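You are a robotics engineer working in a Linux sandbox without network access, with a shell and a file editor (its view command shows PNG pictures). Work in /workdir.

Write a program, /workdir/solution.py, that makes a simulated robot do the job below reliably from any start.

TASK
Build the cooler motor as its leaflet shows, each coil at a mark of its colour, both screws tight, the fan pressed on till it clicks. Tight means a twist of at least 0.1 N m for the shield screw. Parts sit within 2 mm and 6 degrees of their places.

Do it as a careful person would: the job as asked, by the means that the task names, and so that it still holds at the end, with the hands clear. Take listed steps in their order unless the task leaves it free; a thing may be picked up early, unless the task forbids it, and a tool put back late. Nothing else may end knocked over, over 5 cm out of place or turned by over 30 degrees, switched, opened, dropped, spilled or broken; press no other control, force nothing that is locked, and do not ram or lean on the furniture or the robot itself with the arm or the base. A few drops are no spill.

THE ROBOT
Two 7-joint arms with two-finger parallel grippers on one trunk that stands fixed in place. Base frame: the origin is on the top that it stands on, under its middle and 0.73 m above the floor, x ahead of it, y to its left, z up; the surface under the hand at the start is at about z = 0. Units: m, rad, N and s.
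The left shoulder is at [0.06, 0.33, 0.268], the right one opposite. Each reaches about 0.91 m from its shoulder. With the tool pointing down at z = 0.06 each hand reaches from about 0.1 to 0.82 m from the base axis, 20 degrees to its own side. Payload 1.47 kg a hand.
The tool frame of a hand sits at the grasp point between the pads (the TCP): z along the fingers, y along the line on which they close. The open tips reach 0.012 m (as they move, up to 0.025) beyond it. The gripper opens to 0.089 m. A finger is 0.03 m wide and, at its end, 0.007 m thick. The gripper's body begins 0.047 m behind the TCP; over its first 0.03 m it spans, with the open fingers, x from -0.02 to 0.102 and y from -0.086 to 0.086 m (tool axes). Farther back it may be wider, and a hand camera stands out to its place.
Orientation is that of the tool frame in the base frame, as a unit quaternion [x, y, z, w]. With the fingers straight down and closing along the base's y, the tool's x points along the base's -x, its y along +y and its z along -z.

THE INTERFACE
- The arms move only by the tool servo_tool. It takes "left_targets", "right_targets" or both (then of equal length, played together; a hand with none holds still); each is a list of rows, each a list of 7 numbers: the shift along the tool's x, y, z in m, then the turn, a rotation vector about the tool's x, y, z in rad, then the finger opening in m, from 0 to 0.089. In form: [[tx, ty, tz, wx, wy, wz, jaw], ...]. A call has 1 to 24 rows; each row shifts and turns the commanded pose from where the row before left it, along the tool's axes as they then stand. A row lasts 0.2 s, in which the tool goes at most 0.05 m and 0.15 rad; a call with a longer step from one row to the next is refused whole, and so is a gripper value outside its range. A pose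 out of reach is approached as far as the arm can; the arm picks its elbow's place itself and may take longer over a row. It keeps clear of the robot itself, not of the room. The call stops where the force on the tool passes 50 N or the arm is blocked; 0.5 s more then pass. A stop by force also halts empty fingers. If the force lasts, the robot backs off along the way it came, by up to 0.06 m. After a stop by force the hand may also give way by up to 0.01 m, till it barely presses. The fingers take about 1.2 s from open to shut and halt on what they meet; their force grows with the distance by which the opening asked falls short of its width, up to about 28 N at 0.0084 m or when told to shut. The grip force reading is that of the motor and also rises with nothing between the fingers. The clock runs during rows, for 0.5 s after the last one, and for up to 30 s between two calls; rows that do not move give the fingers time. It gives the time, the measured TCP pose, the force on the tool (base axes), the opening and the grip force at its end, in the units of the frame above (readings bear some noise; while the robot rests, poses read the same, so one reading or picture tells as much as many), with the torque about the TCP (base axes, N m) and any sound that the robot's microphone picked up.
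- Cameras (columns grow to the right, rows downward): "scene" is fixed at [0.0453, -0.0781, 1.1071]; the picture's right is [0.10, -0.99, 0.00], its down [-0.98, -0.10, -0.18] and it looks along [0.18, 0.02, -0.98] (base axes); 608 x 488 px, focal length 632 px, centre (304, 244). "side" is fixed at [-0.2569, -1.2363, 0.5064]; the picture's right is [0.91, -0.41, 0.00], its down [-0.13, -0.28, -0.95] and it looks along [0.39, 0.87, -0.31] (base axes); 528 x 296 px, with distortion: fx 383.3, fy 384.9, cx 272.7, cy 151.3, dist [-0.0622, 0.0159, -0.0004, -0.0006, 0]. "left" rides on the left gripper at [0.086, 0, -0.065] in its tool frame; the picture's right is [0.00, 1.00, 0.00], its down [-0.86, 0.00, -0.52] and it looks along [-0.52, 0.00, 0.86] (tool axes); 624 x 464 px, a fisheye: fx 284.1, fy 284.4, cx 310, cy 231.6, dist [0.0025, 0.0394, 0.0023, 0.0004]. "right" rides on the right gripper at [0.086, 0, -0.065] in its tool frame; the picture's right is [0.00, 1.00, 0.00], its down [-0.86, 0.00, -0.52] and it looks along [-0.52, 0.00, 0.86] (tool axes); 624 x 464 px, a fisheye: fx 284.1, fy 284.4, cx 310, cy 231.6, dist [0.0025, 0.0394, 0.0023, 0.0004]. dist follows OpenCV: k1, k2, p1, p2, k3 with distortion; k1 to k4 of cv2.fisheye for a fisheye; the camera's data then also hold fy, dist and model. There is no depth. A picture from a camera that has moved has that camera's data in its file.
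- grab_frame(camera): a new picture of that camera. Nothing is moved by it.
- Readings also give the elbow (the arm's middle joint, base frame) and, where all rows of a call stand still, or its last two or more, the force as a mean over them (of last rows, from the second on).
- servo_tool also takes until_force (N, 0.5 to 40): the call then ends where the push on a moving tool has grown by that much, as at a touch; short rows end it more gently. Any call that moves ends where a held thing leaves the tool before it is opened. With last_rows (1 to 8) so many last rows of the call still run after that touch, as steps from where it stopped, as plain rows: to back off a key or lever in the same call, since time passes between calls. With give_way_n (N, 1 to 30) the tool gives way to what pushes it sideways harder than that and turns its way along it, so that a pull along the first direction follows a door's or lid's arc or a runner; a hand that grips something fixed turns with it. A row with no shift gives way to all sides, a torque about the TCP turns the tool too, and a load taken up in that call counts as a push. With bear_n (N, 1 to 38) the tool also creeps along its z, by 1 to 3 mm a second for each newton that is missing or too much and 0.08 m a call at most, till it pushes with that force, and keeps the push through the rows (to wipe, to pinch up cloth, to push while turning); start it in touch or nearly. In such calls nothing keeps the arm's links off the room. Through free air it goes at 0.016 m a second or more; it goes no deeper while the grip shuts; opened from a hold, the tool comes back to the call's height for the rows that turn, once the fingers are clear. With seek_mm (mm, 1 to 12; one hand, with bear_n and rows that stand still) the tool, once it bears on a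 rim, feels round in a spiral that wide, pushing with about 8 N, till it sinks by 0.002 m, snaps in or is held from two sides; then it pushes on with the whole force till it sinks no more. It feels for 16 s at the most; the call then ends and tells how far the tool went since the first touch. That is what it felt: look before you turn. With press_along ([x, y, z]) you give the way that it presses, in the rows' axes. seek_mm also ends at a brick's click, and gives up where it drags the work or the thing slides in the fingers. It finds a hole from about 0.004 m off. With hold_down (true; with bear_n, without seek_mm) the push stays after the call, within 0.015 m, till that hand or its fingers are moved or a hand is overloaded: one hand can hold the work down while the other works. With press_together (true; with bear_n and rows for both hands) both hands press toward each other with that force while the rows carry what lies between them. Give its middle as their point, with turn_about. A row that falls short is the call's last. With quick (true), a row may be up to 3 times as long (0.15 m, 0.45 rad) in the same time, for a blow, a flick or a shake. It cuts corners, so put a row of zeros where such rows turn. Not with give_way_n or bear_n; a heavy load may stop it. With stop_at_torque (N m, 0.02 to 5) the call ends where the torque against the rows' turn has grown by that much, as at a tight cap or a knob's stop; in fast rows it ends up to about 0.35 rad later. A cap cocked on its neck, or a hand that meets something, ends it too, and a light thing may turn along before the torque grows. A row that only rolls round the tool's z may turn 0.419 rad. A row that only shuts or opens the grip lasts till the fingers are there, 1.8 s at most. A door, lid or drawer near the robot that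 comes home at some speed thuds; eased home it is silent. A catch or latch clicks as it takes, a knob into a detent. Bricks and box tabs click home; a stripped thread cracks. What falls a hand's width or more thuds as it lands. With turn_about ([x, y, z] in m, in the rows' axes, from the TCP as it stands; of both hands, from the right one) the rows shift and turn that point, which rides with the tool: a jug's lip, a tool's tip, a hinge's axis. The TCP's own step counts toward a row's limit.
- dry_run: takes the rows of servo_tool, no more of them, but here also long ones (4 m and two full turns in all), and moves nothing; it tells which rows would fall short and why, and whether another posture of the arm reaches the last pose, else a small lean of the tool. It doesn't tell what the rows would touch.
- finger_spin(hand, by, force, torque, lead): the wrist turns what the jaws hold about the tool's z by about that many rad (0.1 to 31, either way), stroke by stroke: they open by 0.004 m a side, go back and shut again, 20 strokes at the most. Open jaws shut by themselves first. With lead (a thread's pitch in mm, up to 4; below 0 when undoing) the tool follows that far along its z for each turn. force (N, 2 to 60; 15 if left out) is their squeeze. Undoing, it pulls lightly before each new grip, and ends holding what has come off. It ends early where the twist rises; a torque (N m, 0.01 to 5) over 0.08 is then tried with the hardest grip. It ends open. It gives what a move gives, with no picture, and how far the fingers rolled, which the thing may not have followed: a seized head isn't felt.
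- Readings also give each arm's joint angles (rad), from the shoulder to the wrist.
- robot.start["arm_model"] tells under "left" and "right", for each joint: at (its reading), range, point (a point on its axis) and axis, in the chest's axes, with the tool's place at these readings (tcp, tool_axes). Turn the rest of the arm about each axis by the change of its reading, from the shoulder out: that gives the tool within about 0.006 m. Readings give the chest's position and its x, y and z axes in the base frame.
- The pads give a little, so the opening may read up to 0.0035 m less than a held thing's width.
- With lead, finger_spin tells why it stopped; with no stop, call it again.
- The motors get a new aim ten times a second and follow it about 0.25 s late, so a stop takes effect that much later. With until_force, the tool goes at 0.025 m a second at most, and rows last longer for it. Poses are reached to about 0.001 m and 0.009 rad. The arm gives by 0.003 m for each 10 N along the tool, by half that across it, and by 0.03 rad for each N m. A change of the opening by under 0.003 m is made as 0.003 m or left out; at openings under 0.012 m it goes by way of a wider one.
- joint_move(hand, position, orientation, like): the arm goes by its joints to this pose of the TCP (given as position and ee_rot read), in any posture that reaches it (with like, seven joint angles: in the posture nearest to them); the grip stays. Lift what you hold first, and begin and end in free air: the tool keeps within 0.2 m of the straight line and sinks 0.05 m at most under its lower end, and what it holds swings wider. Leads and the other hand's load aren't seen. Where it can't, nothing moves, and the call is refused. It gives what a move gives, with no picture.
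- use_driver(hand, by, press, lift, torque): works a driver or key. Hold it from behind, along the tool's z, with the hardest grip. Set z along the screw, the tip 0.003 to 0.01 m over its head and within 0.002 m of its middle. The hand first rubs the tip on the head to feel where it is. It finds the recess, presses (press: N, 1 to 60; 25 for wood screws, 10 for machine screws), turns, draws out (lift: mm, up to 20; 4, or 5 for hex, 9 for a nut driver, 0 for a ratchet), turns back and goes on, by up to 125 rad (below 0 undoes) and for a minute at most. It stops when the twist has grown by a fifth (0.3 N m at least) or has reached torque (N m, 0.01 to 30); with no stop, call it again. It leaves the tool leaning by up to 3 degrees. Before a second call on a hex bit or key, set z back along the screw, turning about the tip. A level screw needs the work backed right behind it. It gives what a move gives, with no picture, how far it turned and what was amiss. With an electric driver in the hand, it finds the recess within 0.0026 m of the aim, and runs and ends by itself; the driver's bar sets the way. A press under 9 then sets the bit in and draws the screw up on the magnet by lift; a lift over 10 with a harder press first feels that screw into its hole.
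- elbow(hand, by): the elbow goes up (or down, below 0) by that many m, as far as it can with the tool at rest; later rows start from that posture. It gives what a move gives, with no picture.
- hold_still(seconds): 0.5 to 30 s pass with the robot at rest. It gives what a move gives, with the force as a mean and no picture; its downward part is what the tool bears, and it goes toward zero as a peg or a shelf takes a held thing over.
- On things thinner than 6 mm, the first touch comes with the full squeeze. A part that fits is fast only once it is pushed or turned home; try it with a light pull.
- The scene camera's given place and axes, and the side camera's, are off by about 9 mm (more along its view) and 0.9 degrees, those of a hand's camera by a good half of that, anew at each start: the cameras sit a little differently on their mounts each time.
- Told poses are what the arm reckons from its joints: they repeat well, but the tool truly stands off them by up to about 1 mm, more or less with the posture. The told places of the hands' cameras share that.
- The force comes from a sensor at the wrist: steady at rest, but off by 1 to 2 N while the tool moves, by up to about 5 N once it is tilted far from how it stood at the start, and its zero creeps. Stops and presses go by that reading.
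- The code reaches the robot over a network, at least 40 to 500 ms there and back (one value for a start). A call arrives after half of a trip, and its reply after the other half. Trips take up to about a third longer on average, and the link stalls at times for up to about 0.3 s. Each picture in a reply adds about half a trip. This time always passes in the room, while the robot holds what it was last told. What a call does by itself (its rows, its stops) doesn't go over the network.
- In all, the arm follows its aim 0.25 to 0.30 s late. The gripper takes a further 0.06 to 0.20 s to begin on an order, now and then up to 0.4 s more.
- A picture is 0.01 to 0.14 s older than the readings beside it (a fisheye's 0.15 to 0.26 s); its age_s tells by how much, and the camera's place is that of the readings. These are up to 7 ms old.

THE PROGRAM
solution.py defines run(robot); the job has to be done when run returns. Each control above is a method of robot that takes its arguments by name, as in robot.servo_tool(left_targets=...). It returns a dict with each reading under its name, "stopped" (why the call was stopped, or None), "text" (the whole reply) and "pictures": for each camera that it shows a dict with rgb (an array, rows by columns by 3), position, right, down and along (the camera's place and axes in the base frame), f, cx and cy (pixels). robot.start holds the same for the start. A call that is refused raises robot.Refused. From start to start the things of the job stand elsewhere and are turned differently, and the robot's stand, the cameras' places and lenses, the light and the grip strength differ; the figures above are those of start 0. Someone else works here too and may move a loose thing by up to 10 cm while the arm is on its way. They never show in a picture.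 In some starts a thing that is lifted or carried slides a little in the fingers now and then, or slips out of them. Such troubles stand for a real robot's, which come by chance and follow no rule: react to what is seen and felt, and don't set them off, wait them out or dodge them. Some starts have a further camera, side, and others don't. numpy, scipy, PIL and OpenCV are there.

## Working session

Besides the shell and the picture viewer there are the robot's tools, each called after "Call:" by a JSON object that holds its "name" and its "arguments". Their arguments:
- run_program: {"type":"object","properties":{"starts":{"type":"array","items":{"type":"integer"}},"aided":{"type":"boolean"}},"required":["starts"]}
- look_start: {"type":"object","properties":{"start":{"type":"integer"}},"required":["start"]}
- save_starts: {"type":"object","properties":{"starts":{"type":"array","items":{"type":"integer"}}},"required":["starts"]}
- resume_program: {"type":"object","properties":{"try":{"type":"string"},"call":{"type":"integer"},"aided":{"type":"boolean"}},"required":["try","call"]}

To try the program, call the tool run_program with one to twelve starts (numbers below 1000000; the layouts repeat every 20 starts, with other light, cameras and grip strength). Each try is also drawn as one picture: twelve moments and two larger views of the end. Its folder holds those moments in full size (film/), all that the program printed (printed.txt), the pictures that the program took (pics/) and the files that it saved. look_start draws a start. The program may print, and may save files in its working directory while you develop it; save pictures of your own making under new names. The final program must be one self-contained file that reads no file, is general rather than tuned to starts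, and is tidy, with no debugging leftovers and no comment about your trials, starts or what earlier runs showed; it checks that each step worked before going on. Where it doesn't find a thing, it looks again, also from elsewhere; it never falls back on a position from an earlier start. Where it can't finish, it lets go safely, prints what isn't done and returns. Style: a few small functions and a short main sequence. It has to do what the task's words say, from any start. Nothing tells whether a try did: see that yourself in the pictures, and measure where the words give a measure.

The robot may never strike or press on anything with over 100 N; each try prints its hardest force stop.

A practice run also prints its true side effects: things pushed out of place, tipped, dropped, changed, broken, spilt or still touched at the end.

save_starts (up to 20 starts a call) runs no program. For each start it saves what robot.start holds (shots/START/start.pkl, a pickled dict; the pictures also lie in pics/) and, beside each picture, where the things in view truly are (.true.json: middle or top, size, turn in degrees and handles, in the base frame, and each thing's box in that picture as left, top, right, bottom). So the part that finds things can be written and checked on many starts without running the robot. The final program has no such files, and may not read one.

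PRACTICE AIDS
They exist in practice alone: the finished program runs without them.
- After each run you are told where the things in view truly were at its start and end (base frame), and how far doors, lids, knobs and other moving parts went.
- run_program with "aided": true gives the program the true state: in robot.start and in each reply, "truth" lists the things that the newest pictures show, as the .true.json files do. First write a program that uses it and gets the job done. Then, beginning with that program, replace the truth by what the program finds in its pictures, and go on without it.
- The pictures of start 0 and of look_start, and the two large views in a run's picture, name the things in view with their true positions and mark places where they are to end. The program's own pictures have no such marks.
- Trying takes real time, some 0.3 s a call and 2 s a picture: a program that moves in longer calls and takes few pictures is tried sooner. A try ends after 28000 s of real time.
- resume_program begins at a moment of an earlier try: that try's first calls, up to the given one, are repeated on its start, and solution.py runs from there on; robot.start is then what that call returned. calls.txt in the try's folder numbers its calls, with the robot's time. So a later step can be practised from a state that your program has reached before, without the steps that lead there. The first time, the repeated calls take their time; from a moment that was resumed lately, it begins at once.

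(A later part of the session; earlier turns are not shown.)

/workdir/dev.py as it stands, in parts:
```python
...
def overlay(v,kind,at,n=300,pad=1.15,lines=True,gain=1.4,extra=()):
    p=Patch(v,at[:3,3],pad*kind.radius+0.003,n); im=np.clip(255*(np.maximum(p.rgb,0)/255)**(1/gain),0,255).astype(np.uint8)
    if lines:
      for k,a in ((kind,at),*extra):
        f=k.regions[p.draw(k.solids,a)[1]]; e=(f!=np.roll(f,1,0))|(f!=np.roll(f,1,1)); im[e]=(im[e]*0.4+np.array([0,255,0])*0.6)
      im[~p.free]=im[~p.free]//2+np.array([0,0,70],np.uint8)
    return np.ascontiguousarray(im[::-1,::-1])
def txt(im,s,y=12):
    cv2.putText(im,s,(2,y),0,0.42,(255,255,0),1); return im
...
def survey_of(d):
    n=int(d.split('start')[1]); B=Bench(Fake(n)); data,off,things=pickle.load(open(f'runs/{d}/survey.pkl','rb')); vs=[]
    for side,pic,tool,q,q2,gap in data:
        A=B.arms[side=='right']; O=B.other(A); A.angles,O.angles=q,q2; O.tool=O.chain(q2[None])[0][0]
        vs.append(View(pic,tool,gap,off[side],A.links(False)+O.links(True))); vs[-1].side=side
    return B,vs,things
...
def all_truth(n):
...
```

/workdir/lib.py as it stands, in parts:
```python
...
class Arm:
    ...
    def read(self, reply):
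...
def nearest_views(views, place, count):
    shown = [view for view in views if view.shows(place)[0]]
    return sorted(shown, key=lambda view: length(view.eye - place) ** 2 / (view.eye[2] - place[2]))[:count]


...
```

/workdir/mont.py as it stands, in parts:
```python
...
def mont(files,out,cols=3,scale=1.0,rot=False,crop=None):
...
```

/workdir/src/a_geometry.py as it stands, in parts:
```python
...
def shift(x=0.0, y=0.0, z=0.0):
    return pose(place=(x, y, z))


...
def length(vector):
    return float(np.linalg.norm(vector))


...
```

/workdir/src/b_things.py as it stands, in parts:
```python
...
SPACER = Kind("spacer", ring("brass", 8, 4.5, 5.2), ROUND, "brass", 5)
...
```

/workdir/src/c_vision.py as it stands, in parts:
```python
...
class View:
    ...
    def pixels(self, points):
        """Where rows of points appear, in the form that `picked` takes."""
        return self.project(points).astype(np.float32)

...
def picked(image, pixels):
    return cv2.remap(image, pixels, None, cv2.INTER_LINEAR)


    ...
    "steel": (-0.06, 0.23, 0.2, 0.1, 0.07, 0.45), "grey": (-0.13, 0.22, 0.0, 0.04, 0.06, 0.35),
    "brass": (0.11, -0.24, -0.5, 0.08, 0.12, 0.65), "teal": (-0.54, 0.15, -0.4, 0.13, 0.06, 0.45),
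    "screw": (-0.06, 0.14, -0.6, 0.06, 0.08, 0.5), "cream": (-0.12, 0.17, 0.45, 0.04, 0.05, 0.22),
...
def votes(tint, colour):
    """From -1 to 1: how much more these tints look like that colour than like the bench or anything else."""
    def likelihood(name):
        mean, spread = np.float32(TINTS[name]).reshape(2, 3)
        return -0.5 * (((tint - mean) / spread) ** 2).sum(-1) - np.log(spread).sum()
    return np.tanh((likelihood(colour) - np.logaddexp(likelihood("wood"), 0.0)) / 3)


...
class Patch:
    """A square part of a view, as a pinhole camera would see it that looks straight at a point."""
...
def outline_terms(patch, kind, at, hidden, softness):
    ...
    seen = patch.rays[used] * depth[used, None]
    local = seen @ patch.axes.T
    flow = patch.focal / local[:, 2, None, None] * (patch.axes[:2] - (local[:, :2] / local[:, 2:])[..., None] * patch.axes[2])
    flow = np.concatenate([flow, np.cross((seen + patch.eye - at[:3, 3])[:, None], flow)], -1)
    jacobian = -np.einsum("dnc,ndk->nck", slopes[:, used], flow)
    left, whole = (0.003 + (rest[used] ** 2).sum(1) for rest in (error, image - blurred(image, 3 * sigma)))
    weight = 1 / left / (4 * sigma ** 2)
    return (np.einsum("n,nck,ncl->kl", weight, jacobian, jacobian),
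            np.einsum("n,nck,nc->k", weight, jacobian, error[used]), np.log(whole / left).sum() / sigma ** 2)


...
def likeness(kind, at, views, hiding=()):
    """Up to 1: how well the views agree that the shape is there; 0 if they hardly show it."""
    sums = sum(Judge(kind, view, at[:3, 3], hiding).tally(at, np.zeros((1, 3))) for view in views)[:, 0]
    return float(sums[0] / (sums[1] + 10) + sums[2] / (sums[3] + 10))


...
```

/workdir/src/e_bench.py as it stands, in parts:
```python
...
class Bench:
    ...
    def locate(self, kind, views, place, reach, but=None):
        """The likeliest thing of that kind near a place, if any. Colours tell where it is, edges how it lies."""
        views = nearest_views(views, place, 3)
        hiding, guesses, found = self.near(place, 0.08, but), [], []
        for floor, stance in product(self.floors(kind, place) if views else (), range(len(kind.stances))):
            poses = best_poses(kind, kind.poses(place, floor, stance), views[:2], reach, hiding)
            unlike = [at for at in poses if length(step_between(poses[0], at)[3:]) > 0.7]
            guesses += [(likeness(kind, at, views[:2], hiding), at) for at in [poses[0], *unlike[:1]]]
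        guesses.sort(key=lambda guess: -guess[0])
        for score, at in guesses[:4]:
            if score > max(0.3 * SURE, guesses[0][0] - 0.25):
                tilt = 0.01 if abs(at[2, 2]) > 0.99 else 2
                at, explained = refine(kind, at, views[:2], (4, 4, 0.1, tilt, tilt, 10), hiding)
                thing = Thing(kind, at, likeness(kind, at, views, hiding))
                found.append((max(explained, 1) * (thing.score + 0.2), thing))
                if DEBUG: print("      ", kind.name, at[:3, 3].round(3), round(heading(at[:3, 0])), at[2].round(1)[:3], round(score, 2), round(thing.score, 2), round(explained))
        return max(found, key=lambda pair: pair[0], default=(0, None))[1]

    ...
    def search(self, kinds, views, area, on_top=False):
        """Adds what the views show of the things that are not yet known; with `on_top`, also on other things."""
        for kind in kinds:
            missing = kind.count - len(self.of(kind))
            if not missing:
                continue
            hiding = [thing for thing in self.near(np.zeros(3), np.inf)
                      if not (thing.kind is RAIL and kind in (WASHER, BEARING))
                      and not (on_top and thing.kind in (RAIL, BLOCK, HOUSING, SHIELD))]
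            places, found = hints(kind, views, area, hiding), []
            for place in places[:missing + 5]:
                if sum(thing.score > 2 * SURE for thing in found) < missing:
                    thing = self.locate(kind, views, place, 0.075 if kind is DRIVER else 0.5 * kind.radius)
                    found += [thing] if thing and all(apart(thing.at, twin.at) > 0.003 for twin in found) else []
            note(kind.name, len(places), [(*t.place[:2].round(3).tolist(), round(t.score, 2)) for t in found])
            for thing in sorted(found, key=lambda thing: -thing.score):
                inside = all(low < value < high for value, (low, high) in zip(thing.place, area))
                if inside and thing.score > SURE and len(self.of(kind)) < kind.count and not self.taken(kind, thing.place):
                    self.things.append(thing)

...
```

```bash
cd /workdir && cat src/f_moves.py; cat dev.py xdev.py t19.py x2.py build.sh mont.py
```

```text
# ---------------------------------------------------------------- getting about

SAFE_HEIGHT = 0.12


def raised(tool, outline, height=SAFE_HEIGHT):
    """The pose, lifted till the outline is that high."""
    return shift(z=max(height - (outline @ tool[2, :3]).min() - tool[2, 3], 0)) @ tool


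def best_tool(bench, arm, tools, outline, hand, but=None, extra=0.0):
    """(cost, index) of the handiest of these poses that the arm reaches from above, with room for the points `hand`."""
    tools = np.array(tools)
    usable = np.flatnonzero((tools[:, 2, 2] < -0.5) & ((hand @ tools[:, 2, :3].T).min(0) + tools[:, 2, 3] > -0.002))
    best = np.inf, None
    if not len(usable):
        return best
    angles, costs = arm.postures([*tools[usable], *(raised(tool, outline) for tool in tools[usable])])
    low, high = np.split(angles, 2)
    costs = costs.reshape(2, -1).sum(0) + np.broadcast_to(extra, len(tools))[usable]
    costs[np.abs(low - high).max(1) > 1.5] = np.inf
    for cost, index in sorted(zip(costs, usable)):
        if cost >= best[0]:
            break
        room = bench.room(tools[index], hand, but)
        if room > 0.0003:
            best = min(best, (cost + 0.004 / (room + 0.001), index))
    return best


def way_is_free(bench, arm, stops):
    """Whether the hand keeps clear of all things as the joints go evenly through these postures."""
    outline = arm.outline()[::3]
    tools = arm.chain(np.concatenate([np.linspace(a, b, 14)[1:-1] for a, b in zip(stops, stops[1:])]))[0]
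    return all(carried(tool, outline)[:, 2].min() > 0.05 and bench.room(tool, outline, arm.held) > 0.012 for tool in tools)


def lift(arm):
    height = raised(arm.aim, arm.outline())[2, 3] - arm.aim[2, 3]
    if height > 0.005:
        arm.rise(height)


def swing(bench, arm, tool):
    """Lifts the hand and takes it to a pose in free air, if need be by a higher way nearer to its base."""
    lift(arm)
    for share, height in ((None, 0), (1, 0.17), (0.85, 0.22), (0.7, 0.3), (1.2, 0.3)):
        tools = [tool]
        if share:
            middle = arm.chain((arm.angles + arm.postures(tools)[0]) / 2)[0][0]
            middle[:2, 3] = arm.base[:2] + share * (middle[:2, 3] - arm.base[:2])
            tools.insert(0, raised(middle, arm.outline(), height))
        angles, costs = arm.postures(tools)
        if np.isfinite(costs).all() and way_is_free(bench, arm, [arm.angles, *angles]) and all(map(arm.jump, tools, angles)):
            return
    raise Trouble(f"the {arm.side} arm finds no way")


def park(bench, arm):
    """Takes the hand high up and out to its own side."""
    if not arm.parked:
        y = min(1.7 * arm.base[1], bench.area[1][1] + 0.05)
        swing(bench, arm, tool_down((0.32 if abs(y) < 0.5 else 0.24, y, 0.42), np.sign(y) * 30))
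        arm.parked = True


def travel(bench, arm, tool):
    park(bench, bench.other(arm))
    swing(bench, arm, tool)


def look_over(bench, arm, tool, place):
    """Takes the hand above a pose, its camera as nearly over the place as may be; gives the view."""
    outline = arm.outline()
    high = raised(tool, outline, max(SAFE_HEIGHT, place[2] + 0.05))
    aside = (place - (high @ arm.mount)[:3, 3]) * (1, 1, 0)
    tools = [shift(*aside * share) @ high for share in (0, 0.3, 0.6, 1)]
    angles, costs = arm.postures(tools)
    fit = np.isfinite(costs) & (np.abs(angles - angles[0]).max(1) < 1)
    travel(bench, arm, [high, *(tool for tool, good in zip(tools, fit) if good and bench.room(tool, outline, arm.held) > 0.015)][-1])
    return bench.look(arm)


def come_down(arm, tool):
    """Goes level to above the pose and warily down to it."""
    arm.slide(shift(z=max(arm.aim[2, 3] - tool[2, 3], 0)) @ tool)
    arm.slide(tool, force=5)


def viewpoints(arm, place, distance, pitches):
    """Tool poses from which the camera looks at the place."""
    ahead = carried(arm.mount, (0, 0, distance))
    tools = [tool_down((0, 0, 0), angle, pitch) for pitch in pitches for angle in turns(30)]
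    return [shift(*(place - carried(tool, ahead))) @ tool for tool in tools]


def look_at(bench, places, distance):
    """Views of these places, each by the arm that gets there best."""
    hand, rounds, views = gripper_skin(round(OPEN / MM)), [], []
    for place in places:
        options = []
        for arm in bench.arms:
            if not arm.held:
                tools = [raised(tool, hand) for tool in viewpoints(arm, place, distance, (22, 5, 40))]
                cost, index = best_tool(bench, arm, tools, hand, hand, extra=np.repeat((0, 1, 1), 12))
                options.append((cost + 0.3 * arm.parked + length(place - arm.base), arm, tools[index or 0]))
        rounds.append(min(options, key=lambda option: option[0]))
    for cost, arm, tool in sorted(rounds, key=lambda option: (option[1].parked, option[1].side)):
        if np.isfinite(cost):
            arm.grip(OPEN)
            try:
                travel(bench, arm, tool)
            except Trouble:
                continue
            views.append(bench.look(arm))
    return views


def grid(area, spacing):
    """Places that cover the area, row after row."""
    xs, ys = (low + (high - low) * (np.arange(count) + 0.5) / count
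              for low, high in area for count in [round((high - low) / spacing)])
    return [np.array([x, y, 0.0]) for row, y in enumerate(ys) for x in xs[::-1 if row % 2 else 1]]


def calibrate(bench, arm):
    """Finds how the hand's camera truly sits, from the housing's marks seen from several sides."""
    housing, hand = bench.part(HOUSING), arm.outline()
    marks = [(turn("z", angle) @ shift(MARK_RADIUS, 0, 0.0212))[:3, 3] for angle in turns(45)]
    tools = [tool @ shift(y=aside) for distance in (0.2, 0.27) for aside in (0, 0.04, -0.04)
             for tool in viewpoints(arm, housing.place, distance, (0, 20, 35))]
    angles, costs = arm.postures(tools)
    usable = [index for index in np.flatnonzero(costs < costs.min() + 1.5)
              if carried(tools[index], hand)[:, 2].min() > 0.11 and bench.room(tools[index], hand[::4]) > 0.025]
    traits = np.array([[*carried(inverse(tools[index]), housing.place) / 0.1, *tools[index][:2, 1]] for index in usable])
    chosen = [0]
    for _ in range(5):
        chosen.append(np.linalg.norm(traits[:, None] - traits[chosen], axis=2).min(1).argmax())
    views, seen = [], []
    for index in sorted((usable[number] for number in chosen), key=lambda index: angles[index, 6]):
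        travel(bench, arm, tools[index])
        view = bench.look(arm)
        at = best_poses(HOUSING, [housing.at @ turn("z", angle) for angle in range(-12, 13, 4)], [view], 0.03)[0]
        for _ in range(2):
            at = refine(HOUSING, at, [view], (8, 8, 10, 1, 1, 4))[0]
        views.append(view)
        seen.append(view.project(carried(at, marks)))

    def errors(guess):
        arm.offset[:] = guess[:6]
        at = nudged(housing.at, np.r_[guess[6:8], 0, 0, 0, guess[8]])
        return np.r_[np.ravel([view.project(carried(at, marks)) for view in views]) - np.ravel(seen), 30 * guess[:6]]

    fit = least_squares(errors, np.zeros(9), loss="soft_l1", f_scale=0.5, x_scale=0.01)
    misfit = np.median(np.abs(errors(fit.x)))
    note("calibrated", arm.side, fit.x.round(4), round(misfit, 2), np.abs(errors(fit.x)[:-6]).reshape(len(views), -1).mean(1).round(2))
    housing.at = nudged(housing.at, np.r_[fit.x[6:8], 0, 0, 0, fit.x[8]])
    if misfit > 1:
        raise Trouble(f"the {arm.side} camera's pictures disagree")
    return views


def persist(action, *arguments, tries=3):
    """Repeats an action that runs into trouble."""
    for left in reversed(range(tries)):
        try:
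            return action(*arguments)
        except Trouble as trouble:
            print(f"{trouble}; trying again" if left else trouble)
            if not left:
                raise


def survey(bench):
    """Finds the housing, measures the cameras on it and looks over the bench around it."""
    views = [bench.look(arm, bench.robot.start) for arm in bench.arms]
    bench.search((LEAFLET, HOUSING), views, bench.area)
    if not bench.of(HOUSING):
        bench.search((LEAFLET, HOUSING), look_at(bench, grid(((0.2, 0.5), bench.area[1]), 0.3), 0.35), bench.area)
    if not bench.of(HOUSING):
        raise Trouble("the housing is not to be seen")
    housing = bench.of(HOUSING)[0]
    housing.fitted = True
    bench.area = (-0.02, housing.place[0] + 0.3), (housing.place[1] - 0.6, housing.place[1] + 0.56)
    views = [view for arm in bench.arms for view in persist(calibrate, bench, arm)]
    bench.things = [housing]
    bench.search([LEAFLET], views, square(housing.place, 0.45))
    bench.search(KINDS, views + look_at(bench, grid(bench.area, 0.28), 0.31), bench.area)
    return views


def find(bench, kind):
    """Looks for what has gone from its place, and for things of that kind if none is known, in ever wider rounds."""
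    for gone in [thing for thing in bench.things if not thing.score]:
        bench.things.remove(gone)
        known, middle = len(bench.things), gone.place * (1, 1, 0)
        for places in ([middle], grid(square(middle, 0.18), 0.18)):
            if len(bench.things) == known:
                bench.search([gone.kind], look_at(bench, places, 0.25), square(middle, 0.22))
    for spacing, distance in ((0.28, 0.31), (0.17, 0.22)):
        if all(thing.fitted for thing in bench.of(kind)):
            bench.search(KINDS, look_at(bench, grid(bench.area, spacing), distance), bench.area)
    loose = [thing for thing in bench.of(kind) if not thing.fitted]
    if not loose:
        raise Trouble(f"no {kind.name} is to be seen")
    return loose
from lib import *
import pickle, time
from mont import mont
np.set_printoptions(precision=4,suppress=True,linewidth=170)
MOUNT=pose(Rotation.from_euler('zxy',[90,0,-31.1],degrees=True).as_matrix(),(0.086,0,-0.0645))
D2={'l':np.array([-.0012,-.0023,.0079,-.0034,.0035,.0039]),'r':np.array([-.0025,-.0034,-.0027,-.007,-.0047,.009])}
def load(f,d):
    pic=pickle.load(open(f if f.endswith('.pkl') else f+'.pkl','rb'))
    return View(pic,told_pose(pic)@inverse(MOUNT),pic['gap'],d)
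def overlay(v,kind,at,n=300,pad=1.15,lines=True,gain=1.4,extra=()):
    p=Patch(v,at[:3,3],pad*kind.radius+0.003,n); im=np.clip(255*(np.maximum(p.rgb,0)/255)**(1/gain),0,255).astype(np.uint8)
    if lines:
      for k,a in ((kind,at),*extra):
        f=k.regions[p.draw(k.solids,a)[1]]; e=(f!=np.roll(f,1,0))|(f!=np.roll(f,1,1)); im[e]=(im[e]*0.4+np.array([0,255,0])*0.6)
      im[~p.free]=im[~p.free]//2+np.array([0,0,70],np.uint8)
    return np.ascontiguousarray(im[::-1,::-1])
def txt(im,s,y=12):
    cv2.putText(im,s,(2,y),0,0.42,(255,255,0),1); return im
KN={'washer':WASHER,'bearing':BEARING,'red pole':RED_COIL,'yellow pole':YELLOW_COIL,'rotor spacer':SPACER,'cage rotor':ROTOR,'motor shield':SHIELD,'shield screw':SCREW,'slinger':SLINGER,'fan':FAN,'screwdriver':DRIVER,'frame':HOUSING,'leaflet':LEAFLET}
def kind_of(t):
    return next((k for n,k in KN.items() if n in t['name']),None)
def true_pose(t):
    k=kind_of(t); y=t['yaw']
    if k in (SHIELD,HOUSING,LEAFLET): y+=90
    at=shift(*t['centre'])@turn('z',y)
    if k is DRIVER: at=at@k.stances[0][0]
    return at
def dataset(d):
    data,truth,model=pickle.load(open(f'runs/{d}/data.pkl','rb')); return data,truth
def views_of(data,off):
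    return [View(pic,told_pose(pic)@inverse(MOUNT),gap,off[side]) for tag,side,pic,tool,gap,tr in data]
class Fake:
    def __init__(s,n): s.start=pickle.load(open(f'/workdir/shots/{n%40}/start.pkl','rb'))
def survey_of(d):
    n=int(d.split('start')[1]); B=Bench(Fake(n)); data,off,things=pickle.load(open(f'runs/{d}/survey.pkl','rb')); vs=[]
    for side,pic,tool,q,q2,gap in data:
        A=B.arms[side=='right']; O=B.other(A); A.angles,O.angles=q,q2; O.tool=O.chain(q2[None])[0][0]
        vs.append(View(pic,tool,gap,off[side],A.links(False)+O.links(True))); vs[-1].side=side
    return B,vs,things
def masked(v):
    im=v.rgb.astype(np.uint8).copy(); im[v.free==0]=im[v.free==0]//2+np.array([0,0,90],np.uint8); return im
import json,glob
def all_truth(n):
    out=[]
    for m in (n%20,n%20+20):
      for f in glob.glob(f'/workdir/shots/{m}/pics/*.true.json'):
        t=json.load(open(f)); t=t if isinstance(t,list) else t['things']
        for x in t:
            if kind_of(x) and not any(o['name']==x['name'] and length(np.subtract(o['centre'],x['centre']))<.006 for o in out): out.append(x)
    return out


import pickle
np.set_printoptions(precision=4,suppress=True,linewidth=170)
D2={'left':np.array([-.0012,-.0023,.0079,-.0034,.0035,.0039]),'right':np.array([-.0025,-.0034,-.0027,-.007,-.0047,.009])}
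class Proxy:
    def __init__(s,robot,start): s.r=robot; s.start=start
    def __getattr__(s,n): return getattr(s.r,n)
def resumed(robot,n,off):
    st=pickle.load(open(f'/workdir/shots/{n}/start.pkl','rb'))
    arms=[Arm(Proxy(robot,st),side) for side in ('left','right')]
    for a in arms:
        a.read(robot.start); a.aim=a.tool; a.jaw=a.gap if robot.start[a.side+'_finger_force']<8 else 0.; a.offset=off[a.side]
    return arms
def keep(v,name): pickle.dump(dict(v.picture,gap=v.gap),open(name+'.pkl','wb')); return v
def tru(robot,name):
    for t in robot.hold_still(seconds=0.5)['truth']:
        if name in t['name']: print('   TRUE',t['name'],t['centre'],t['yaw'],t['tilt'],t.get('foot_top_z'))
def extra(rep): return [l for l in rep['text'].split('\n') if not l.startswith(('t:','left_','right_','chest'))]
from dev import *
import sys,lib
for d in sys.argv[1:]:
    B,vs,th=survey_of(d); H=th[0][1][:3,3]; B.things=[Thing(HOUSING,th[0][1],1,True)]; T=[]
    truth=all_truth(int(d.split('start')[1])); log=[]; lib.note=lambda *a: log.append(a)
    area=((-0.02,H[0]+.3),(H[1]-.56,H[1]+.56))
    for k in KINDS:
        t0=time.time(); B.search([k],vs[2:] if k is not LEAFLET else vs[14:],area if k is not LEAFLET else ((.45,.8),area[1])); T.append(time.time()-t0)
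    print(d,np.round(T,1),round(sum(T)))
    for name,n,found in log:
        ok=lambda f: any(kind_of(t).name==name and length(np.array(t['centre'][:2])-f[:2])<.008 for t in truth)
        print('  ',name,n,' '.join(f'{f[2]}' if ok(f) else f'[{f[0]},{f[1]}:{f[2]}]' for f in found))
    for t in truth:
        k=kind_of(t); c=np.array(t['centre']); b=min(B.of(k),key=lambda x:length(x.place-c),default=None)
        if b is None or length(b.place-c)>.003 or ('coil' in k.name and abs((heading(b.at[:3,0])-t['yaw']+180)%360-180)>6): print('  BAD',k.name,c,t['yaw'],t['tilt'],b and (b.place,round(heading(b.at[:3,0])),b.at[2,2].round(2)))


import pickle,time
np.set_printoptions(precision=4,suppress=True,linewidth=170)
def run(robot):
    B=Bench(robot); t0=time.process_time(); V=[]; look=B.look
    B.look=lambda arm,reply=None:(V.append((arm.side,look(arm,reply),arm.angles,B.other(arm).angles,arm.gap)),V[-1][1])[1]
    survey(B)
    print('cpu',time.process_time()-t0,[(a.side,a.offset) for a in B.arms])
    for t in B.things: print(t.kind.name,t.place,round(heading(t.at[:3,0])),round(t.at[2,2],2),round(t.score,2))
    pickle.dump(([(s,v.picture,v.tool,q,q2,g) for s,v,q,q2,g in V],{a.side:a.offset for a in B.arms},[(t.kind.name,t.at,t.score) for t in B.things]),open('survey.pkl','wb'))
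#!/bin/sh
cd /workdir; cat src/[a-y]_*.py > lib.py
import sys
from PIL import Image, ImageDraw
def mont(files,out,cols=3,scale=1.0,rot=False,crop=None):
    ims=[]
    for f in files:
        im=Image.open(f).convert('RGB') if isinstance(f,str) else Image.fromarray(f)
        if crop: im=im.crop(crop)
        if rot: im=im.rotate(180)
        if scale!=1: im=im.resize((int(im.width*scale),int(im.height*scale)),Image.LANCZOS)
        if isinstance(f,str): ImageDraw.Draw(im).text((2,2),f.split('/')[-1],fill=(255,255,0))
        ims.append(im)
    w=max(i.width for i in ims); h=max(i.height for i in ims)
    rows=(len(ims)+cols-1)//cols
    W=Image.new('RGB',(w*min(cols,len(ims)),h*rows))
    for k,im in enumerate(ims): W.paste(im,((k%cols)*w,(k//cols)*h))
    W.save(out)
if __name__=='__main__':
    import argparse
    a=argparse.ArgumentParser(); a.add_argument('out'); a.add_argument('files',nargs='+'); a.add_argument('-c',type=int,default=3); a.add_argument('-s',type=float,default=1); a.add_argument('-r',action='store_true'); a.add_argument('--crop')
    a=a.parse_args(); mont(a.files,a.out,a.c,a.s,a.r,tuple(map(int,a.crop.split(','))) if a.crop else None)
```

View /workdir/start0/pics/000_scene.png

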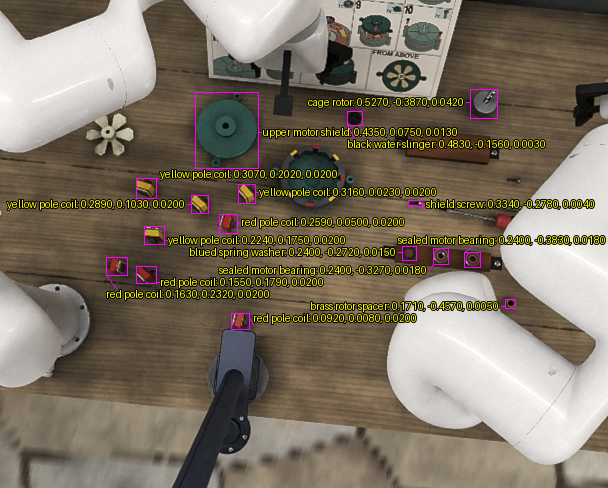

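```bash
cd /workdir && cat x1.py; echo ------; cat e10.py; echo ------; cat e8.py; ls runs runs/020_start2 | head -80
```

```text
BIT=Kind("bit",[rod("any",(-25,17),3),rod("any",(17,20),3,1.2)],[])
HEAD=Kind("head",[rod("screw",(-4,0),5.5)],[])
def run(robot):
    L,R=resumed(robot,2,D2)
    H=np.array([0.355,0.0103]); tip=shift(0,0,.187)
    for sg in (1,-1):
        head=shift(H[0],H[1]+sg*.066,0.060)
        T=tool_down((0,0,0),0); T=shift(*(head[:3,3]+[0,0,.025]-carried(T,tip[:3,3])))@T
        L.slide(shift(z=.03)@T); L.slide(T)
        v=keep(L.look(),f'a{sg}')
        at=v.tool@tip@shift(z=-.102)
        for k in range(2): at=refine(DRIVER,at,[v],(4,4,1,3,3,0.01),axes=v.tool[:3,:3])
        print('whole',(inverse(v.tool)@at@shift(z=.102))[:3,3]*1000)
        at=refine(BIT,at@shift(z=.082),[v],(1.5,1.5,0.01,.3,.3,0.01),axes=v.tool[:3,:3])@shift(z=.02)
        head=refine(HEAD,head,[v],(2,2,0.01,.01,.01,.01)); tip=inverse(v.tool)@at
        print('tip',tip[:3,3]*1000,'head',head[:3,3]*1000)
        L.slide(shift(*(head[:3,3]+[0,0,.006]-at[:3,3]))@L.aim)
        v=keep(L.look(),f'b{sg}'); print('aimed',(v.tool@tip)[:3,3]*1000)
        for n in range(5):
            rep=L.read(robot.use_driver(hand='left',by=100,press=10,lift=4,torque=0.2)); L.aim=L.tool
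            print(rep['t'],extra(rep),L.tool[:3,2],heading(L.tool[:3,0]),carried(L.tool,tip[:3,3]))
            tru(robot,'screw'); keep(L.look(),f'e{sg}{n}')
            if rep['stopped']: break
        L.rise(0.05)
------
def flat_pick(A,c,ang):
    a=hdir(ang); head=np.array([*c,0.0])+0.009*a
    R=min((down(ang),down(ang+180)),key=lambda R:abs(wrapd(np.degrees(np.arctan2(*(-R.apply([1,0,0]))[1::-1]))-natural(A,head))))
    hop(A,head+[0,0,0.16],R); A.grip(0.022); A.z(0.032); A.z(0.02,step=0.002,until_force=3); A.say('table'); A.z(A.cp[2]+0.001); z=A.cp[2]; A.grip(0); A.say('grip'); A.z(0.08,step=0.02); A.say('lift')
    return R,z
def screw(A,c,ang,lug,out,tag,gx=-0.0116,gz=0.0221):
    a=hdir(ang); head=np.array([*c,0.0053])+0.0098*a; ph=np.radians(50)
    R=axes(UP,-(np.cos(ph)*UP+np.sin(ph)*a)); g=np.array([gx,0,gz])
    p=head-R.apply(g)+[0,0,0.0002]
    A.z(max(0.17,A.p[2])); hop(A,p+[0,0,0.14],R); A.grip(0.022); A.z(p[2]+0.012); A.snap('sp'+tag); A.z(p[2]-0.006,step=0.002,until_force=3); A.say('table'); print(p); A.z(A.cp[2]+0.001); A.grip(0); A.say('grip'); A.snap('sg'+tag)
    g=A.R.inv().apply(head-A.p); print('g',g)
    A.z(0.17,step=0.02); A.say('lift'); A.snap('sh'+tag); A.still(1); tru(A,'shield screw')
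    if A.gap<0.004: return False
    ph=np.radians(31); R=axes(hdir(out),-(np.cos(ph)*UP+np.sin(ph)*hdir(out)))
    p=np.array([*lug,0.078])-R.apply(g)
    hop(A,p+[0,0,0.07],R); A.go(p,R); A.say('over'); A.snap('so'+tag); A.still(1); tru(A,'shield screw')
    A.z(p[2]-0.025,step=0.0015,until_force=3); A.say('touch'); print('head z',(A.p+A.R.apply(g))[2]); tru(A,'shield screw'); A.snap('st'+tag)
    if (A.p+A.R.apply(g))[2]>0.068:
        A.still(3,bear_n=5,seek_mm=4,press_along=[float(x) for x in A.R.inv().apply(-UP)]); A.say('seek'); print('head z',(A.p+A.R.apply(g))[2]); tru(A,'shield screw'); A.snap('ss'+tag)
    A.grip(0.02); tru(A,'shield screw'); A.z(0.17); A.snap('si'+tag); A.still(1); tru(A,'shield screw')
    return True
def run(robot):
    L=Arm(robot,'left'); R=Arm(robot,'right')
    H=np.array([0.355,0.0103])
    hop(L,[0.3,0.35,0.25],down(180))
    R.z(0.2); R.snap('a0')
    screw(R,[0.385,-0.1620],47,H+[-0.001,0.066],90,'2',-0.0095,0.0205)
    R0,z=flat_pick(R,[0.4975,-0.2025],-27); R.snap('fp')
    R1=Rot.from_euler('z',-63,degrees=True)*R0
    hop(R,[0.40,-0.12,0.08],R1); R.z(z+0.001,step=0.01); R.grip(0.02); R.z(0.1); R.snap('fq'); R.still(1); c=np.array(tru(R,'shield screw')['centre'])
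    screw(R,c[:2],-90,H+[-0.001,-0.066],-90,'1')
    hop(R,[0.3,-0.4,0.2],down(180))
------
def screw(A,c,ang,lug,out,tag):
    a=hdir(ang); head=np.array([*c,0.0053])+0.0098*a; ph=np.radians(50)
    R=axes(UP,-(np.cos(ph)*UP+np.sin(ph)*a)); g=np.array([-0.0116,0,0.0221])
    p=head-R.apply(g)+[0,0,0.0002]
    hop(A,p+[0,0,0.09],R); A.grip(0.022); A.z(p[2]+0.012); A.snap('sp'+tag); A.z(p[2]-0.004,step=0.002,until_force=3); A.say('table'); print(p); A.z(A.cp[2]+0.001); A.grip(0); A.say('grip'); A.snap('sg'+tag)
    A.z(0.11,step=0.02); A.say('lift'); A.snap('sh'+tag)
    ph=np.radians(31); R=axes(hdir(out),-(np.cos(ph)*UP+np.sin(ph)*hdir(out)))
    p=np.array([*lug,0.078])-R.apply(g)
    hop(A,p+[0,0,0.04],R); A.go(p,R); A.say('over'); A.snap('so'+tag); A.still(1); A.true(15)
    A.z(p[2]-0.025,step=0.0015,until_force=3); A.say('touch'); print('head z',(A.p+A.R.apply(g))[2]); A.true(15); A.snap('st'+tag)
    if (A.p+A.R.apply(g))[2]>0.068:
        A.still(3,bear_n=5,seek_mm=4,press_along=[float(x) for x in A.R.inv().apply(-UP)]); A.say('seek'); print('head z',(A.p+A.R.apply(g))[2]); A.true(15); A.snap('ss'+tag)
    A.grip(0.02); A.true(15); A.z(0.13); A.snap('si'+tag)
def run(robot):
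    L=Arm(robot,'left'); R=Arm(robot,'right')
    H=np.array([0.355,0.0103])
    hop(L,[0.3,0.35,0.25],down(180))
    screw(R,[0.4975,-0.2025],-27,H+[-0.001,-0.066],-90,'1')
    screw(R,[0.385,-0.1620],47,H+[-0.001,0.066],90,'2')
    butt=np.array([0.3295,-0.362,0.018]); tip=np.array([0.316,-0.169,0.018]); a=(tip-butt)/np.linalg.norm(tip-butt)
    Rg=axes(a,-UP); p=butt+0.072*a; p[2]=0.028
    hop(R,p+[0,0,0.1],Rg); R.grip(0.05); R.z(0.028,step=0.02); R.grip(0); R.say('driver'); R.snap('dg'); R.z(0.16); R.say('lift'); R.snap('dh')
    M=np.array([0.33,-0.05,0.26]); s=np.sqrt(.5)
    Rg=axes([0,-s,-s],[0,s,-s]); hop(R,M,Rg); R.say('offer')
    ax=Rg.apply([1,0,0]); b=M+Rg.apply([-0.072,0,0.010])
    Rt=axes([1,0,0],ax); pt=b+0.018*ax
    L.grip(0.055); hop(L,pt-0.08*ax,Rt); L.snap('t0'); L.go(pt,Rt,step=0.01); L.snap('t1'); R.snap('t2'); L.grip(0); L.say('taken'); R.take(L.rep); R.say('giver'); R.grip(0.05); R.go(M-Rg.apply([0,0,0.08])); L.take(R.rep); L.say('held'); L.snap('t3')
    hop(L,[0.30,-0.02,0.30],down(180)); L.snap('t4')
    for k,y in enumerate((90,150)):
        jview(R,[0.30,-0.02,0.13],y,-45,0,0.16,f'tip{k}')
    hop(R,[0.3,-0.4,0.2],down(180))
runs:
002_start0
003_start0
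004_start0
005_start0
006_start0
007_start2
008_start2
009_start2
010_start2
011_start2
012_start2
013_start2
014_start2
015_start2
017_start16
017_start24
017_start30
017_start33
018_start2
019_start2
020_start13
020_start16
020_start2
020_start3

runs/020_start2:
calls.txt
film
film.png
pics
printed.txt
solution.py
survey.pkl
```

```bash
cd /workdir && ./build.sh && (OMP_NUM_THREADS=1 python t19.py 020_start2 020_start3 > v/o1.txt 2>&1 & OMP_NUM_THREADS=1 python t19.py 020_start13 020_start16 > v/o2.txt 2>&1; wait); cat v/o1.txt v/o2.txt
```

```text
020_start2 [0.7 0.  4.1 3.  1.2 2.6 1.3 7.9 8.  2.2 2.9 1.6 3.8 0.8 3.5] 43
   leaflet 2 [0.636,0.013:0.58]
   shield 1 0.82
   block 2 [0.444,-0.229:0.79]
   rail 2 [0.239,-0.235:0.51]
   driver 15 [0.319,-0.262:0.6]
   fan 5 [0.533,0.377:0.73]
   red coil 6 0.53 0.49 0.55 0.45 [0.231,-0.233:-0.04]
   yellow coil 5 0.58 0.48 0.53 0.46
   rotor 10 0.87
   bearing 12 0.69 0.68
   washer 2 0.68
   spacer 21 [0.426,-0.301:0.32] [0.423,-0.172:0.23] [0.466,-0.272:0.32] [0.464,-0.224:0.07]
   slinger 6 0.7
   screw 21 [0.535,-0.188:0.27] [-0.02,-0.337:0.27] [-0.029,0.323:0.08] [0.535,-0.143:0.24] [0.387,-0.162:0.53] 0.41 [0.534,-0.094:0.26]
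  BAD spacer [0.227 0.01  0.005] 99.0 0 None
020_start3 [ 1.8  0.   3.2  2.4  3.2  3.3  1.6 11.5 10.5  2.4  3.3  1.7  6.4  1.3  4.5] 57
   leaflet 3 [0.603,0.046:0.27] [0.558,0.036:0.45] [0.556,0.04:0.53]
   shield 1 0.84
   block 2 [0.395,-0.18:0.8]
   rail 2 [0.189,-0.185:0.49]
   driver 13 [0.286,-0.224:0.59]
   fan 5 [0.477,0.38:0.66]
   red coil 7 0.35 0.53 0.51 0.45 [0.288,-0.244:0.19] [0.185,-0.184:-0.01]
   yellow coil 7 0.55 0.6 0.42 0.34
   rotor 11 0.87
   bearing 14 0.55 0.41 [0.196,-0.085:-0.09] [-0.028,-0.325:0.7]
   washer 3 0.54
   spacer 15 [0.371,-0.105:0.16] [0.378,-0.25:0.47] [0.415,-0.252:0.17] [0.374,-0.175:0.44] [0.198,-0.213:0.16]
   slinger 6 0.58
   screw 35 [-0.029,-0.327:0.33] 0.42 [0.272,-0.136:0.17] [0.379,-0.305:0.2] [0.278,-0.161:-0.02] [0.448,0.241:0.24]
  BAD yellow coil [0.338 0.48  0.02 ] -16.0 0 (array([0.338 , 0.4791, 0.0198]), -26, np.float64(1.0))
  BAD spacer [ 0.095 -0.035  0.005] -166.0 0 None
020_start13 [ 1.2  0.   3.6  2.   1.9  6.9  1.8 10.9 11.3  3.9  3.2  1.6  5.7  1.   3.8] 59
   leaflet 3 [0.628,-0.291:0.6]
   shield 1 0.85
   block 2 [0.445,-0.531:0.85]
   rail 2 [0.238,-0.536:0.25]
   driver 17 [0.307,-0.559:0.49]
   fan 6 [0.461,0.076:0.76]
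   red coil 7 0.61 0.55 0.37 0.39 [0.303,-0.633:0.02]
   yellow coil 6 0.48 0.56 0.47 0.44
   rotor 13 0.82
   bearing 11 [0.247,-0.429:-0.05]
   washer 2 [0.232,-0.476:-0.36]
   spacer 20 0.23 [0.252,-0.457:0.01] [0.235,-0.456:0.18] [0.428,-0.603:0.38] [0.426,-0.459:0.1] [0.466,-0.539:0.4]
   slinger 9 0.72
   screw 27 [0.244,-0.432:0.39] [0.239,-0.641:-0.07] [0.447,-0.353:0.49] [-0.018,-0.338:0.31] 0.51
  BAD washer [ 0.24  -0.472  0.015] -90.0 0 None
  BAD bearing [ 0.24  -0.527  0.018] -90.0 0 None
  BAD spacer [ 0.211 -0.092  0.005] -95.0 0 None
  BAD bearing [ 0.24  -0.583  0.018] -90.0 0 None
020_start16 [ 1.1  0.   2.9  3.2  3.9  3.8  2.1 11.  10.   4.5  3.6  1.5  5.4  0.8  1.8] 56
   leaflet 2 [0.628,-0.088:0.62]
   shield 1 0.84
   block 2 [0.444,-0.33:0.85]
   rail 3 [0.24,-0.336:0.38]
   driver 13 [0.332,-0.424:0.63]
   fan 2 [0.33,0.267:0.81]
   red coil 6 0.63 0.6 0.62 0.4 [0.237,-0.389:-0.1] [0.237,-0.34:0.02]
   yellow coil 6 0.46 0.61 0.64 0.48
   rotor 12 0.79
   bearing 13 0.61 0.68
   washer 2 0.72
   spacer 16 [0.425,-0.399:0.27] 0.39 [0.468,-0.311:0.09] [0.464,-0.385:0.44] [0.235,-0.312:0.19] [0.422,-0.274:0.21]
   slinger 5 0.8
   screw 21 [0.437,-0.198:0.8] 0.38 [-0.02,0.325:0.63]
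  BAD red coil [0.183 0.327 0.02 ] 11.0 0 (array([0.1823, 0.324 , 0.0199]), 16, np.float64(1.0))
```

```bash
cd /workdir && cat > t20.py <<'E'
from dev import *
ims=[]
for d in ('020_start2','020_start3','020_start13','020_start16'):
    B,vs,th=survey_of(d); truth=all_truth(int(d.split('start')[1]))
    sp=next(t for t in truth if 'spacer' in t['name']); at=shift(*sp['centre'][:2],.0045)
    fa={'020_start2':(0.426,-0.301),'020_start3':(0.378,-0.25),'020_start13':(0.466,-0.539),'020_start16':(0.464,-0.385)}[d]
    for a in (at,shift(*fa,.0045)):
        nv=nearest_views(vs[2:],a[:3,3],2)
        for v in nv:
            im=overlay(v,SPACER,a,150,2.5,lines=False); ims.append(txt(im,f'{likeness(SPACER,a,[v]):.2f} d{length(v.eye-a[:3,3]):.2f}'))
            p=Patch(v,a[:3,3],2.5*SPACER.radius+.003,150); px=v.pixels(p.eye+p.rays); vv=picked(v.votes('brass'),px)
            ims.append(np.ascontiguousarray(np.repeat(((vv+1)*127).astype(np.uint8)[::-1,::-1,None],3,2)))
mont(ims,'v/a.jpg',8)
E
OMP_NUM_THREADS=1 python t20.py
```

```text
(no output)
```

View /workdir/v/a.jpg

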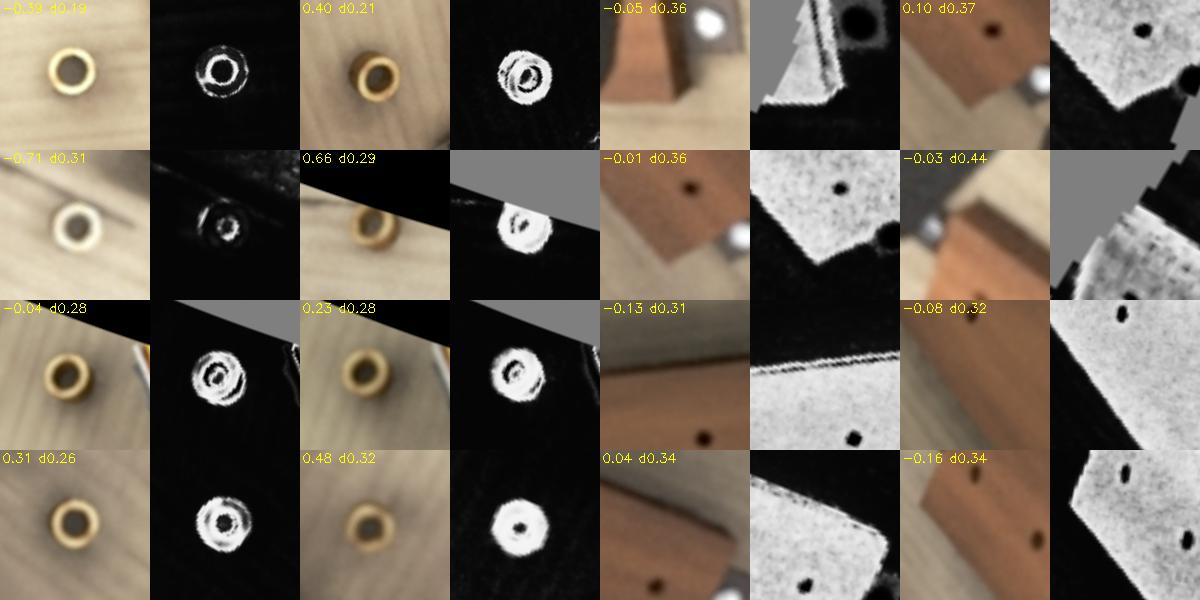

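```bash
cd /workdir && python - <<'E'
import re
s=open('src/c_vision.py').read()
s=s.replace('''    return np.tanh((likelihood(colour) - np.logaddexp(likelihood("wood"), 0.0)) / 3)''','''    rivals = [likelihood(name) for name in ("wood", "brown") if name != colour]
    return np.tanh((likelihood(colour) - np.logaddexp(np.max(rivals, axis=0), 0.0)) / 3)''')
s=s.replace('"brass": (0.11, -0.24, -0.5, 0.08, 0.12, 0.65)','"brass": (0.06, -0.2, -0.3, 0.09, 0.18, 0.6)')
s=s.replace('''np.log(whole / left).sum() / sigma ** 2)''','''np.array([np.log(whole / left).sum(), len(left)]) / sigma ** 2)''')
open('v/c_try.py','w').write(s)
E
grep -n 'votes("wood")\|"wood"' src/c_vision.py; python - <<'E'
import pickle,numpy as np
E
```

```text
87:    "wood": (0.01, 0.0, -0.15, 0.035, 0.035, 0.45), "red": (0.9, 0.12, -0.55, 0.3, 0.12, 0.45),
105:    return np.tanh((likelihood(colour) - np.logaddexp(likelihood("wood"), 0.0)) / 3)
215:        colours[rim] = np.where(np.isinf(self.hidden) & (kind is not LEAFLET), "wood", "rim")[rim]
223:                these, row = np.ascontiguousarray(pixels[:, colours[asked] == colour]), 2 * (colour in ("wood", "rim"))
269:                                            picked(view.votes("wood"), pixels) > -0.2, np.ones(weight.shape)])
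```

```bash
cd /workdir && python - <<'E'
s=open('src/c_vision.py').read()
s=s.replace('''    return np.tanh((likelihood(colour) - np.logaddexp(likelihood("wood"), 0.0)) / 3)''','''    rival = np.maximum(likelihood("wood"), likelihood("brown") if colour == "brass" else -np.inf)
    return np.tanh((likelihood(colour) - np.logaddexp(rival, 0.0)) / 3)''')
s=s.replace('"brass": (0.11, -0.24, -0.5, 0.08, 0.12, 0.65)','"brass": (0.06, -0.2, -0.3, 0.09, 0.18, 0.6)')
s=s.replace('''np.log(whole / left).sum() / sigma ** 2)''','''np.array([np.log(whole / left).sum(), len(left)]) / sigma ** 2)''')
open('src/c_vision.py','w').write(s)
s=open('src/e_bench.py').read()
s=s.replace('''                found.append((max(explained, 1) * (thing.score + 0.2), thing))''','''                thing.edge = explained[0] / (explained[1] + 10); explained = explained[0]
                found.append((max(explained, 1) * (thing.score + 0.2), thing))''')
s=s.replace('''round(t.score, 2)) for t in found''','''(round(t.score, 2), round(float(t.edge), 2))) for t in found''')
open('src/e_bench.py','w').write(s)
E
./build.sh && (OMP_NUM_THREADS=1 python t19.py 020_start2 020_start3 > v/o1.txt 2>&1 & OMP_NUM_THREADS=1 python t19.py 020_start13 020_start16 > v/o2.txt 2>&1; wait); cat v/o1.txt v/o2.txt
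```

```text
020_start2 [0.6 0.  2.8 2.4 1.3 2.6 1.4 7.6 6.8 1.8 2.7 1.7 3.6 1.3 5. ] 41
   leaflet 2 [0.636,0.013:(0.58, 0.09)]
   shield 1 (0.82, 0.6)
   block 2 [0.444,-0.229:(0.79, 0.6)]
   rail 2 [0.239,-0.235:(0.51, 0.46)]
   driver 15 [0.319,-0.262:(0.6, 0.2)]
   fan 5 [0.533,0.377:(0.73, 0.87)]
   red coil 6 (0.53, 0.64) (0.49, 0.6) (0.55, 0.67) (0.45, 0.4) [0.231,-0.233:(-0.04, 0.19)]
   yellow coil 5 (0.58, 0.73) (0.48, 0.69) (0.53, 0.91) (0.46, 0.7)
   rotor 10 (0.87, 0.31)
   bearing 12 (0.69, 0.69) (0.68, 0.62)
   washer 2 (0.68, 0.67)
   spacer 8 (0.23, 0.78)
   slinger 6 (0.7, 0.54)
   screw 21 [0.535,-0.188:(0.27, 0.52)] [-0.02,-0.337:(0.27, 0.54)] [-0.029,0.323:(0.08, 0.25)] [0.535,-0.143:(0.24, 0.66)] [0.387,-0.162:(0.53, 0.03)] (0.41, 0.08) [0.534,-0.094:(0.26, 0.31)]
  BAD spacer [0.227 0.01  0.005] 99.0 0 None
020_start3 [ 2.1  0.   4.3  3.5  3.7  3.9  1.8 12.9 10.6  3.1  3.8  1.6  2.8  0.9  4.4] 59
   leaflet 3 [0.603,0.046:(0.27, 0.03)] [0.558,0.036:(0.45, 0.13)] [0.556,0.04:(0.53, 0.75)]
   shield 1 (0.84, 0.4)
   block 2 [0.395,-0.18:(0.8, 0.31)]
   rail 2 [0.189,-0.185:(0.49, 0.27)]
   driver 13 [0.286,-0.224:(0.59, 0.17)]
   fan 5 [0.477,0.38:(0.66, 0.82)]
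   red coil 7 (0.35, 0.57) (0.53, 0.73) (0.51, 0.46) (0.45, 0.75) [0.288,-0.244:(0.19, 0.24)] [0.185,-0.184:(-0.01, 0.11)]
   yellow coil 7 (0.55, 0.86) (0.6, 0.48) (0.42, 0.33) (0.34, 0.58)
   rotor 11 (0.87, -0.0)
   bearing 14 (0.55, 0.56) (0.41, 0.36) [0.196,-0.085:(-0.09, 0.23)] [-0.028,-0.325:(0.7, 0.19)]
   washer 3 (0.54, 0.34)
   spacer 12 
   slinger 6 (0.58, 0.44)
   screw 35 [-0.029,-0.327:(0.33, 0.32)] (0.42, 0.0) [0.272,-0.136:(0.17, 0.46)] [0.379,-0.305:(0.2, 0.39)] [0.278,-0.161:(-0.02, 0.15)] [0.448,0.241:(0.24, 0.76)]
  BAD yellow coil [0.338 0.48  0.02 ] -16.0 0 (array([0.338 , 0.4791, 0.0198]), -26, np.float64(1.0))
  BAD spacer [ 0.095 -0.035  0.005] -166.0 0 None
020_start13 [ 1.2  0.   3.9  3.   3.   6.   1.9 11.4  8.6  3.5  3.3  1.7  3.6  1.   4.4] 57
   leaflet 3 [0.628,-0.291:(0.6, 0.89)]
   shield 1 (0.85, 0.5)
   block 2 [0.445,-0.531:(0.85, 0.58)]
   rail 2 [0.238,-0.536:(0.25, 0.19)]
   driver 17 [0.307,-0.559:(0.49, -0.05)]
   fan 6 [0.461,0.076:(0.76, 1.0)]
   red coil 7 (0.61, 0.48) (0.55, 0.54) (0.37, 0.5) (0.39, 0.57) [0.303,-0.633:(0.02, 0.7)]
   yellow coil 6 (0.48, 0.63) (0.56, 0.79) (0.47, 0.71) (0.44, 0.8)
   rotor 13 (0.82, 0.43)
   bearing 11 [0.247,-0.429:(-0.05, 0.17)]
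   washer 2 [0.232,-0.476:(-0.36, 0.53)]
   spacer 14 (0.22, 0.83)
   slinger 9 (0.72, 0.45)
   screw 27 [0.244,-0.432:(0.39, 0.44)] [0.239,-0.641:(-0.07, 0.49)] [0.447,-0.353:(0.49, -0.08)] [-0.018,-0.338:(0.31, 0.66)] (0.51, -0.12)
  BAD washer [ 0.24  -0.472  0.015] -90.0 0 None
  BAD bearing [ 0.24  -0.527  0.018] -90.0 0 None
  BAD spacer [ 0.211 -0.092  0.005] -95.0 0 None
  BAD bearing [ 0.24  -0.583  0.018] -90.0 0 None
020_start16 [ 1.3  0.   3.   3.2  4.3  4.2  2.2 11.6  8.   4.1  3.1  1.2  2.9  1.1  2.6] 53
   leaflet 2 [0.628,-0.088:(0.62, 0.94)]
   shield 1 (0.84, 0.3)
   block 2 [0.444,-0.33:(0.85, 0.43)]
   rail 3 [0.24,-0.336:(0.38, 0.39)]
   driver 13 [0.332,-0.424:(0.63, 0.23)]
   fan 2 [0.33,0.267:(0.81, 0.95)]
   red coil 6 (0.63, 0.46) (0.6, 0.62) (0.62, 0.53) (0.4, 1.02) [0.237,-0.389:(-0.1, 0.28)] [0.237,-0.34:(0.02, 0.02)]
   yellow coil 6 (0.46, 0.83) (0.61, 0.79) (0.64, 0.81) (0.48, 0.8)
   rotor 12 (0.79, 0.13)
   bearing 13 (0.61, 0.43) (0.68, 0.57)
   washer 2 (0.72, 0.61)
   spacer 8 (0.4, 0.89)
   slinger 5 (0.8, 0.4)
   screw 21 [0.437,-0.198:(0.8, -0.02)] (0.38, -0.14) [-0.02,0.325:(0.63, 1.01)]
  BAD red coil [0.183 0.327 0.02 ] 11.0 0 (array([0.1823, 0.324 , 0.0199]), 16, np.float64(1.0))
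```

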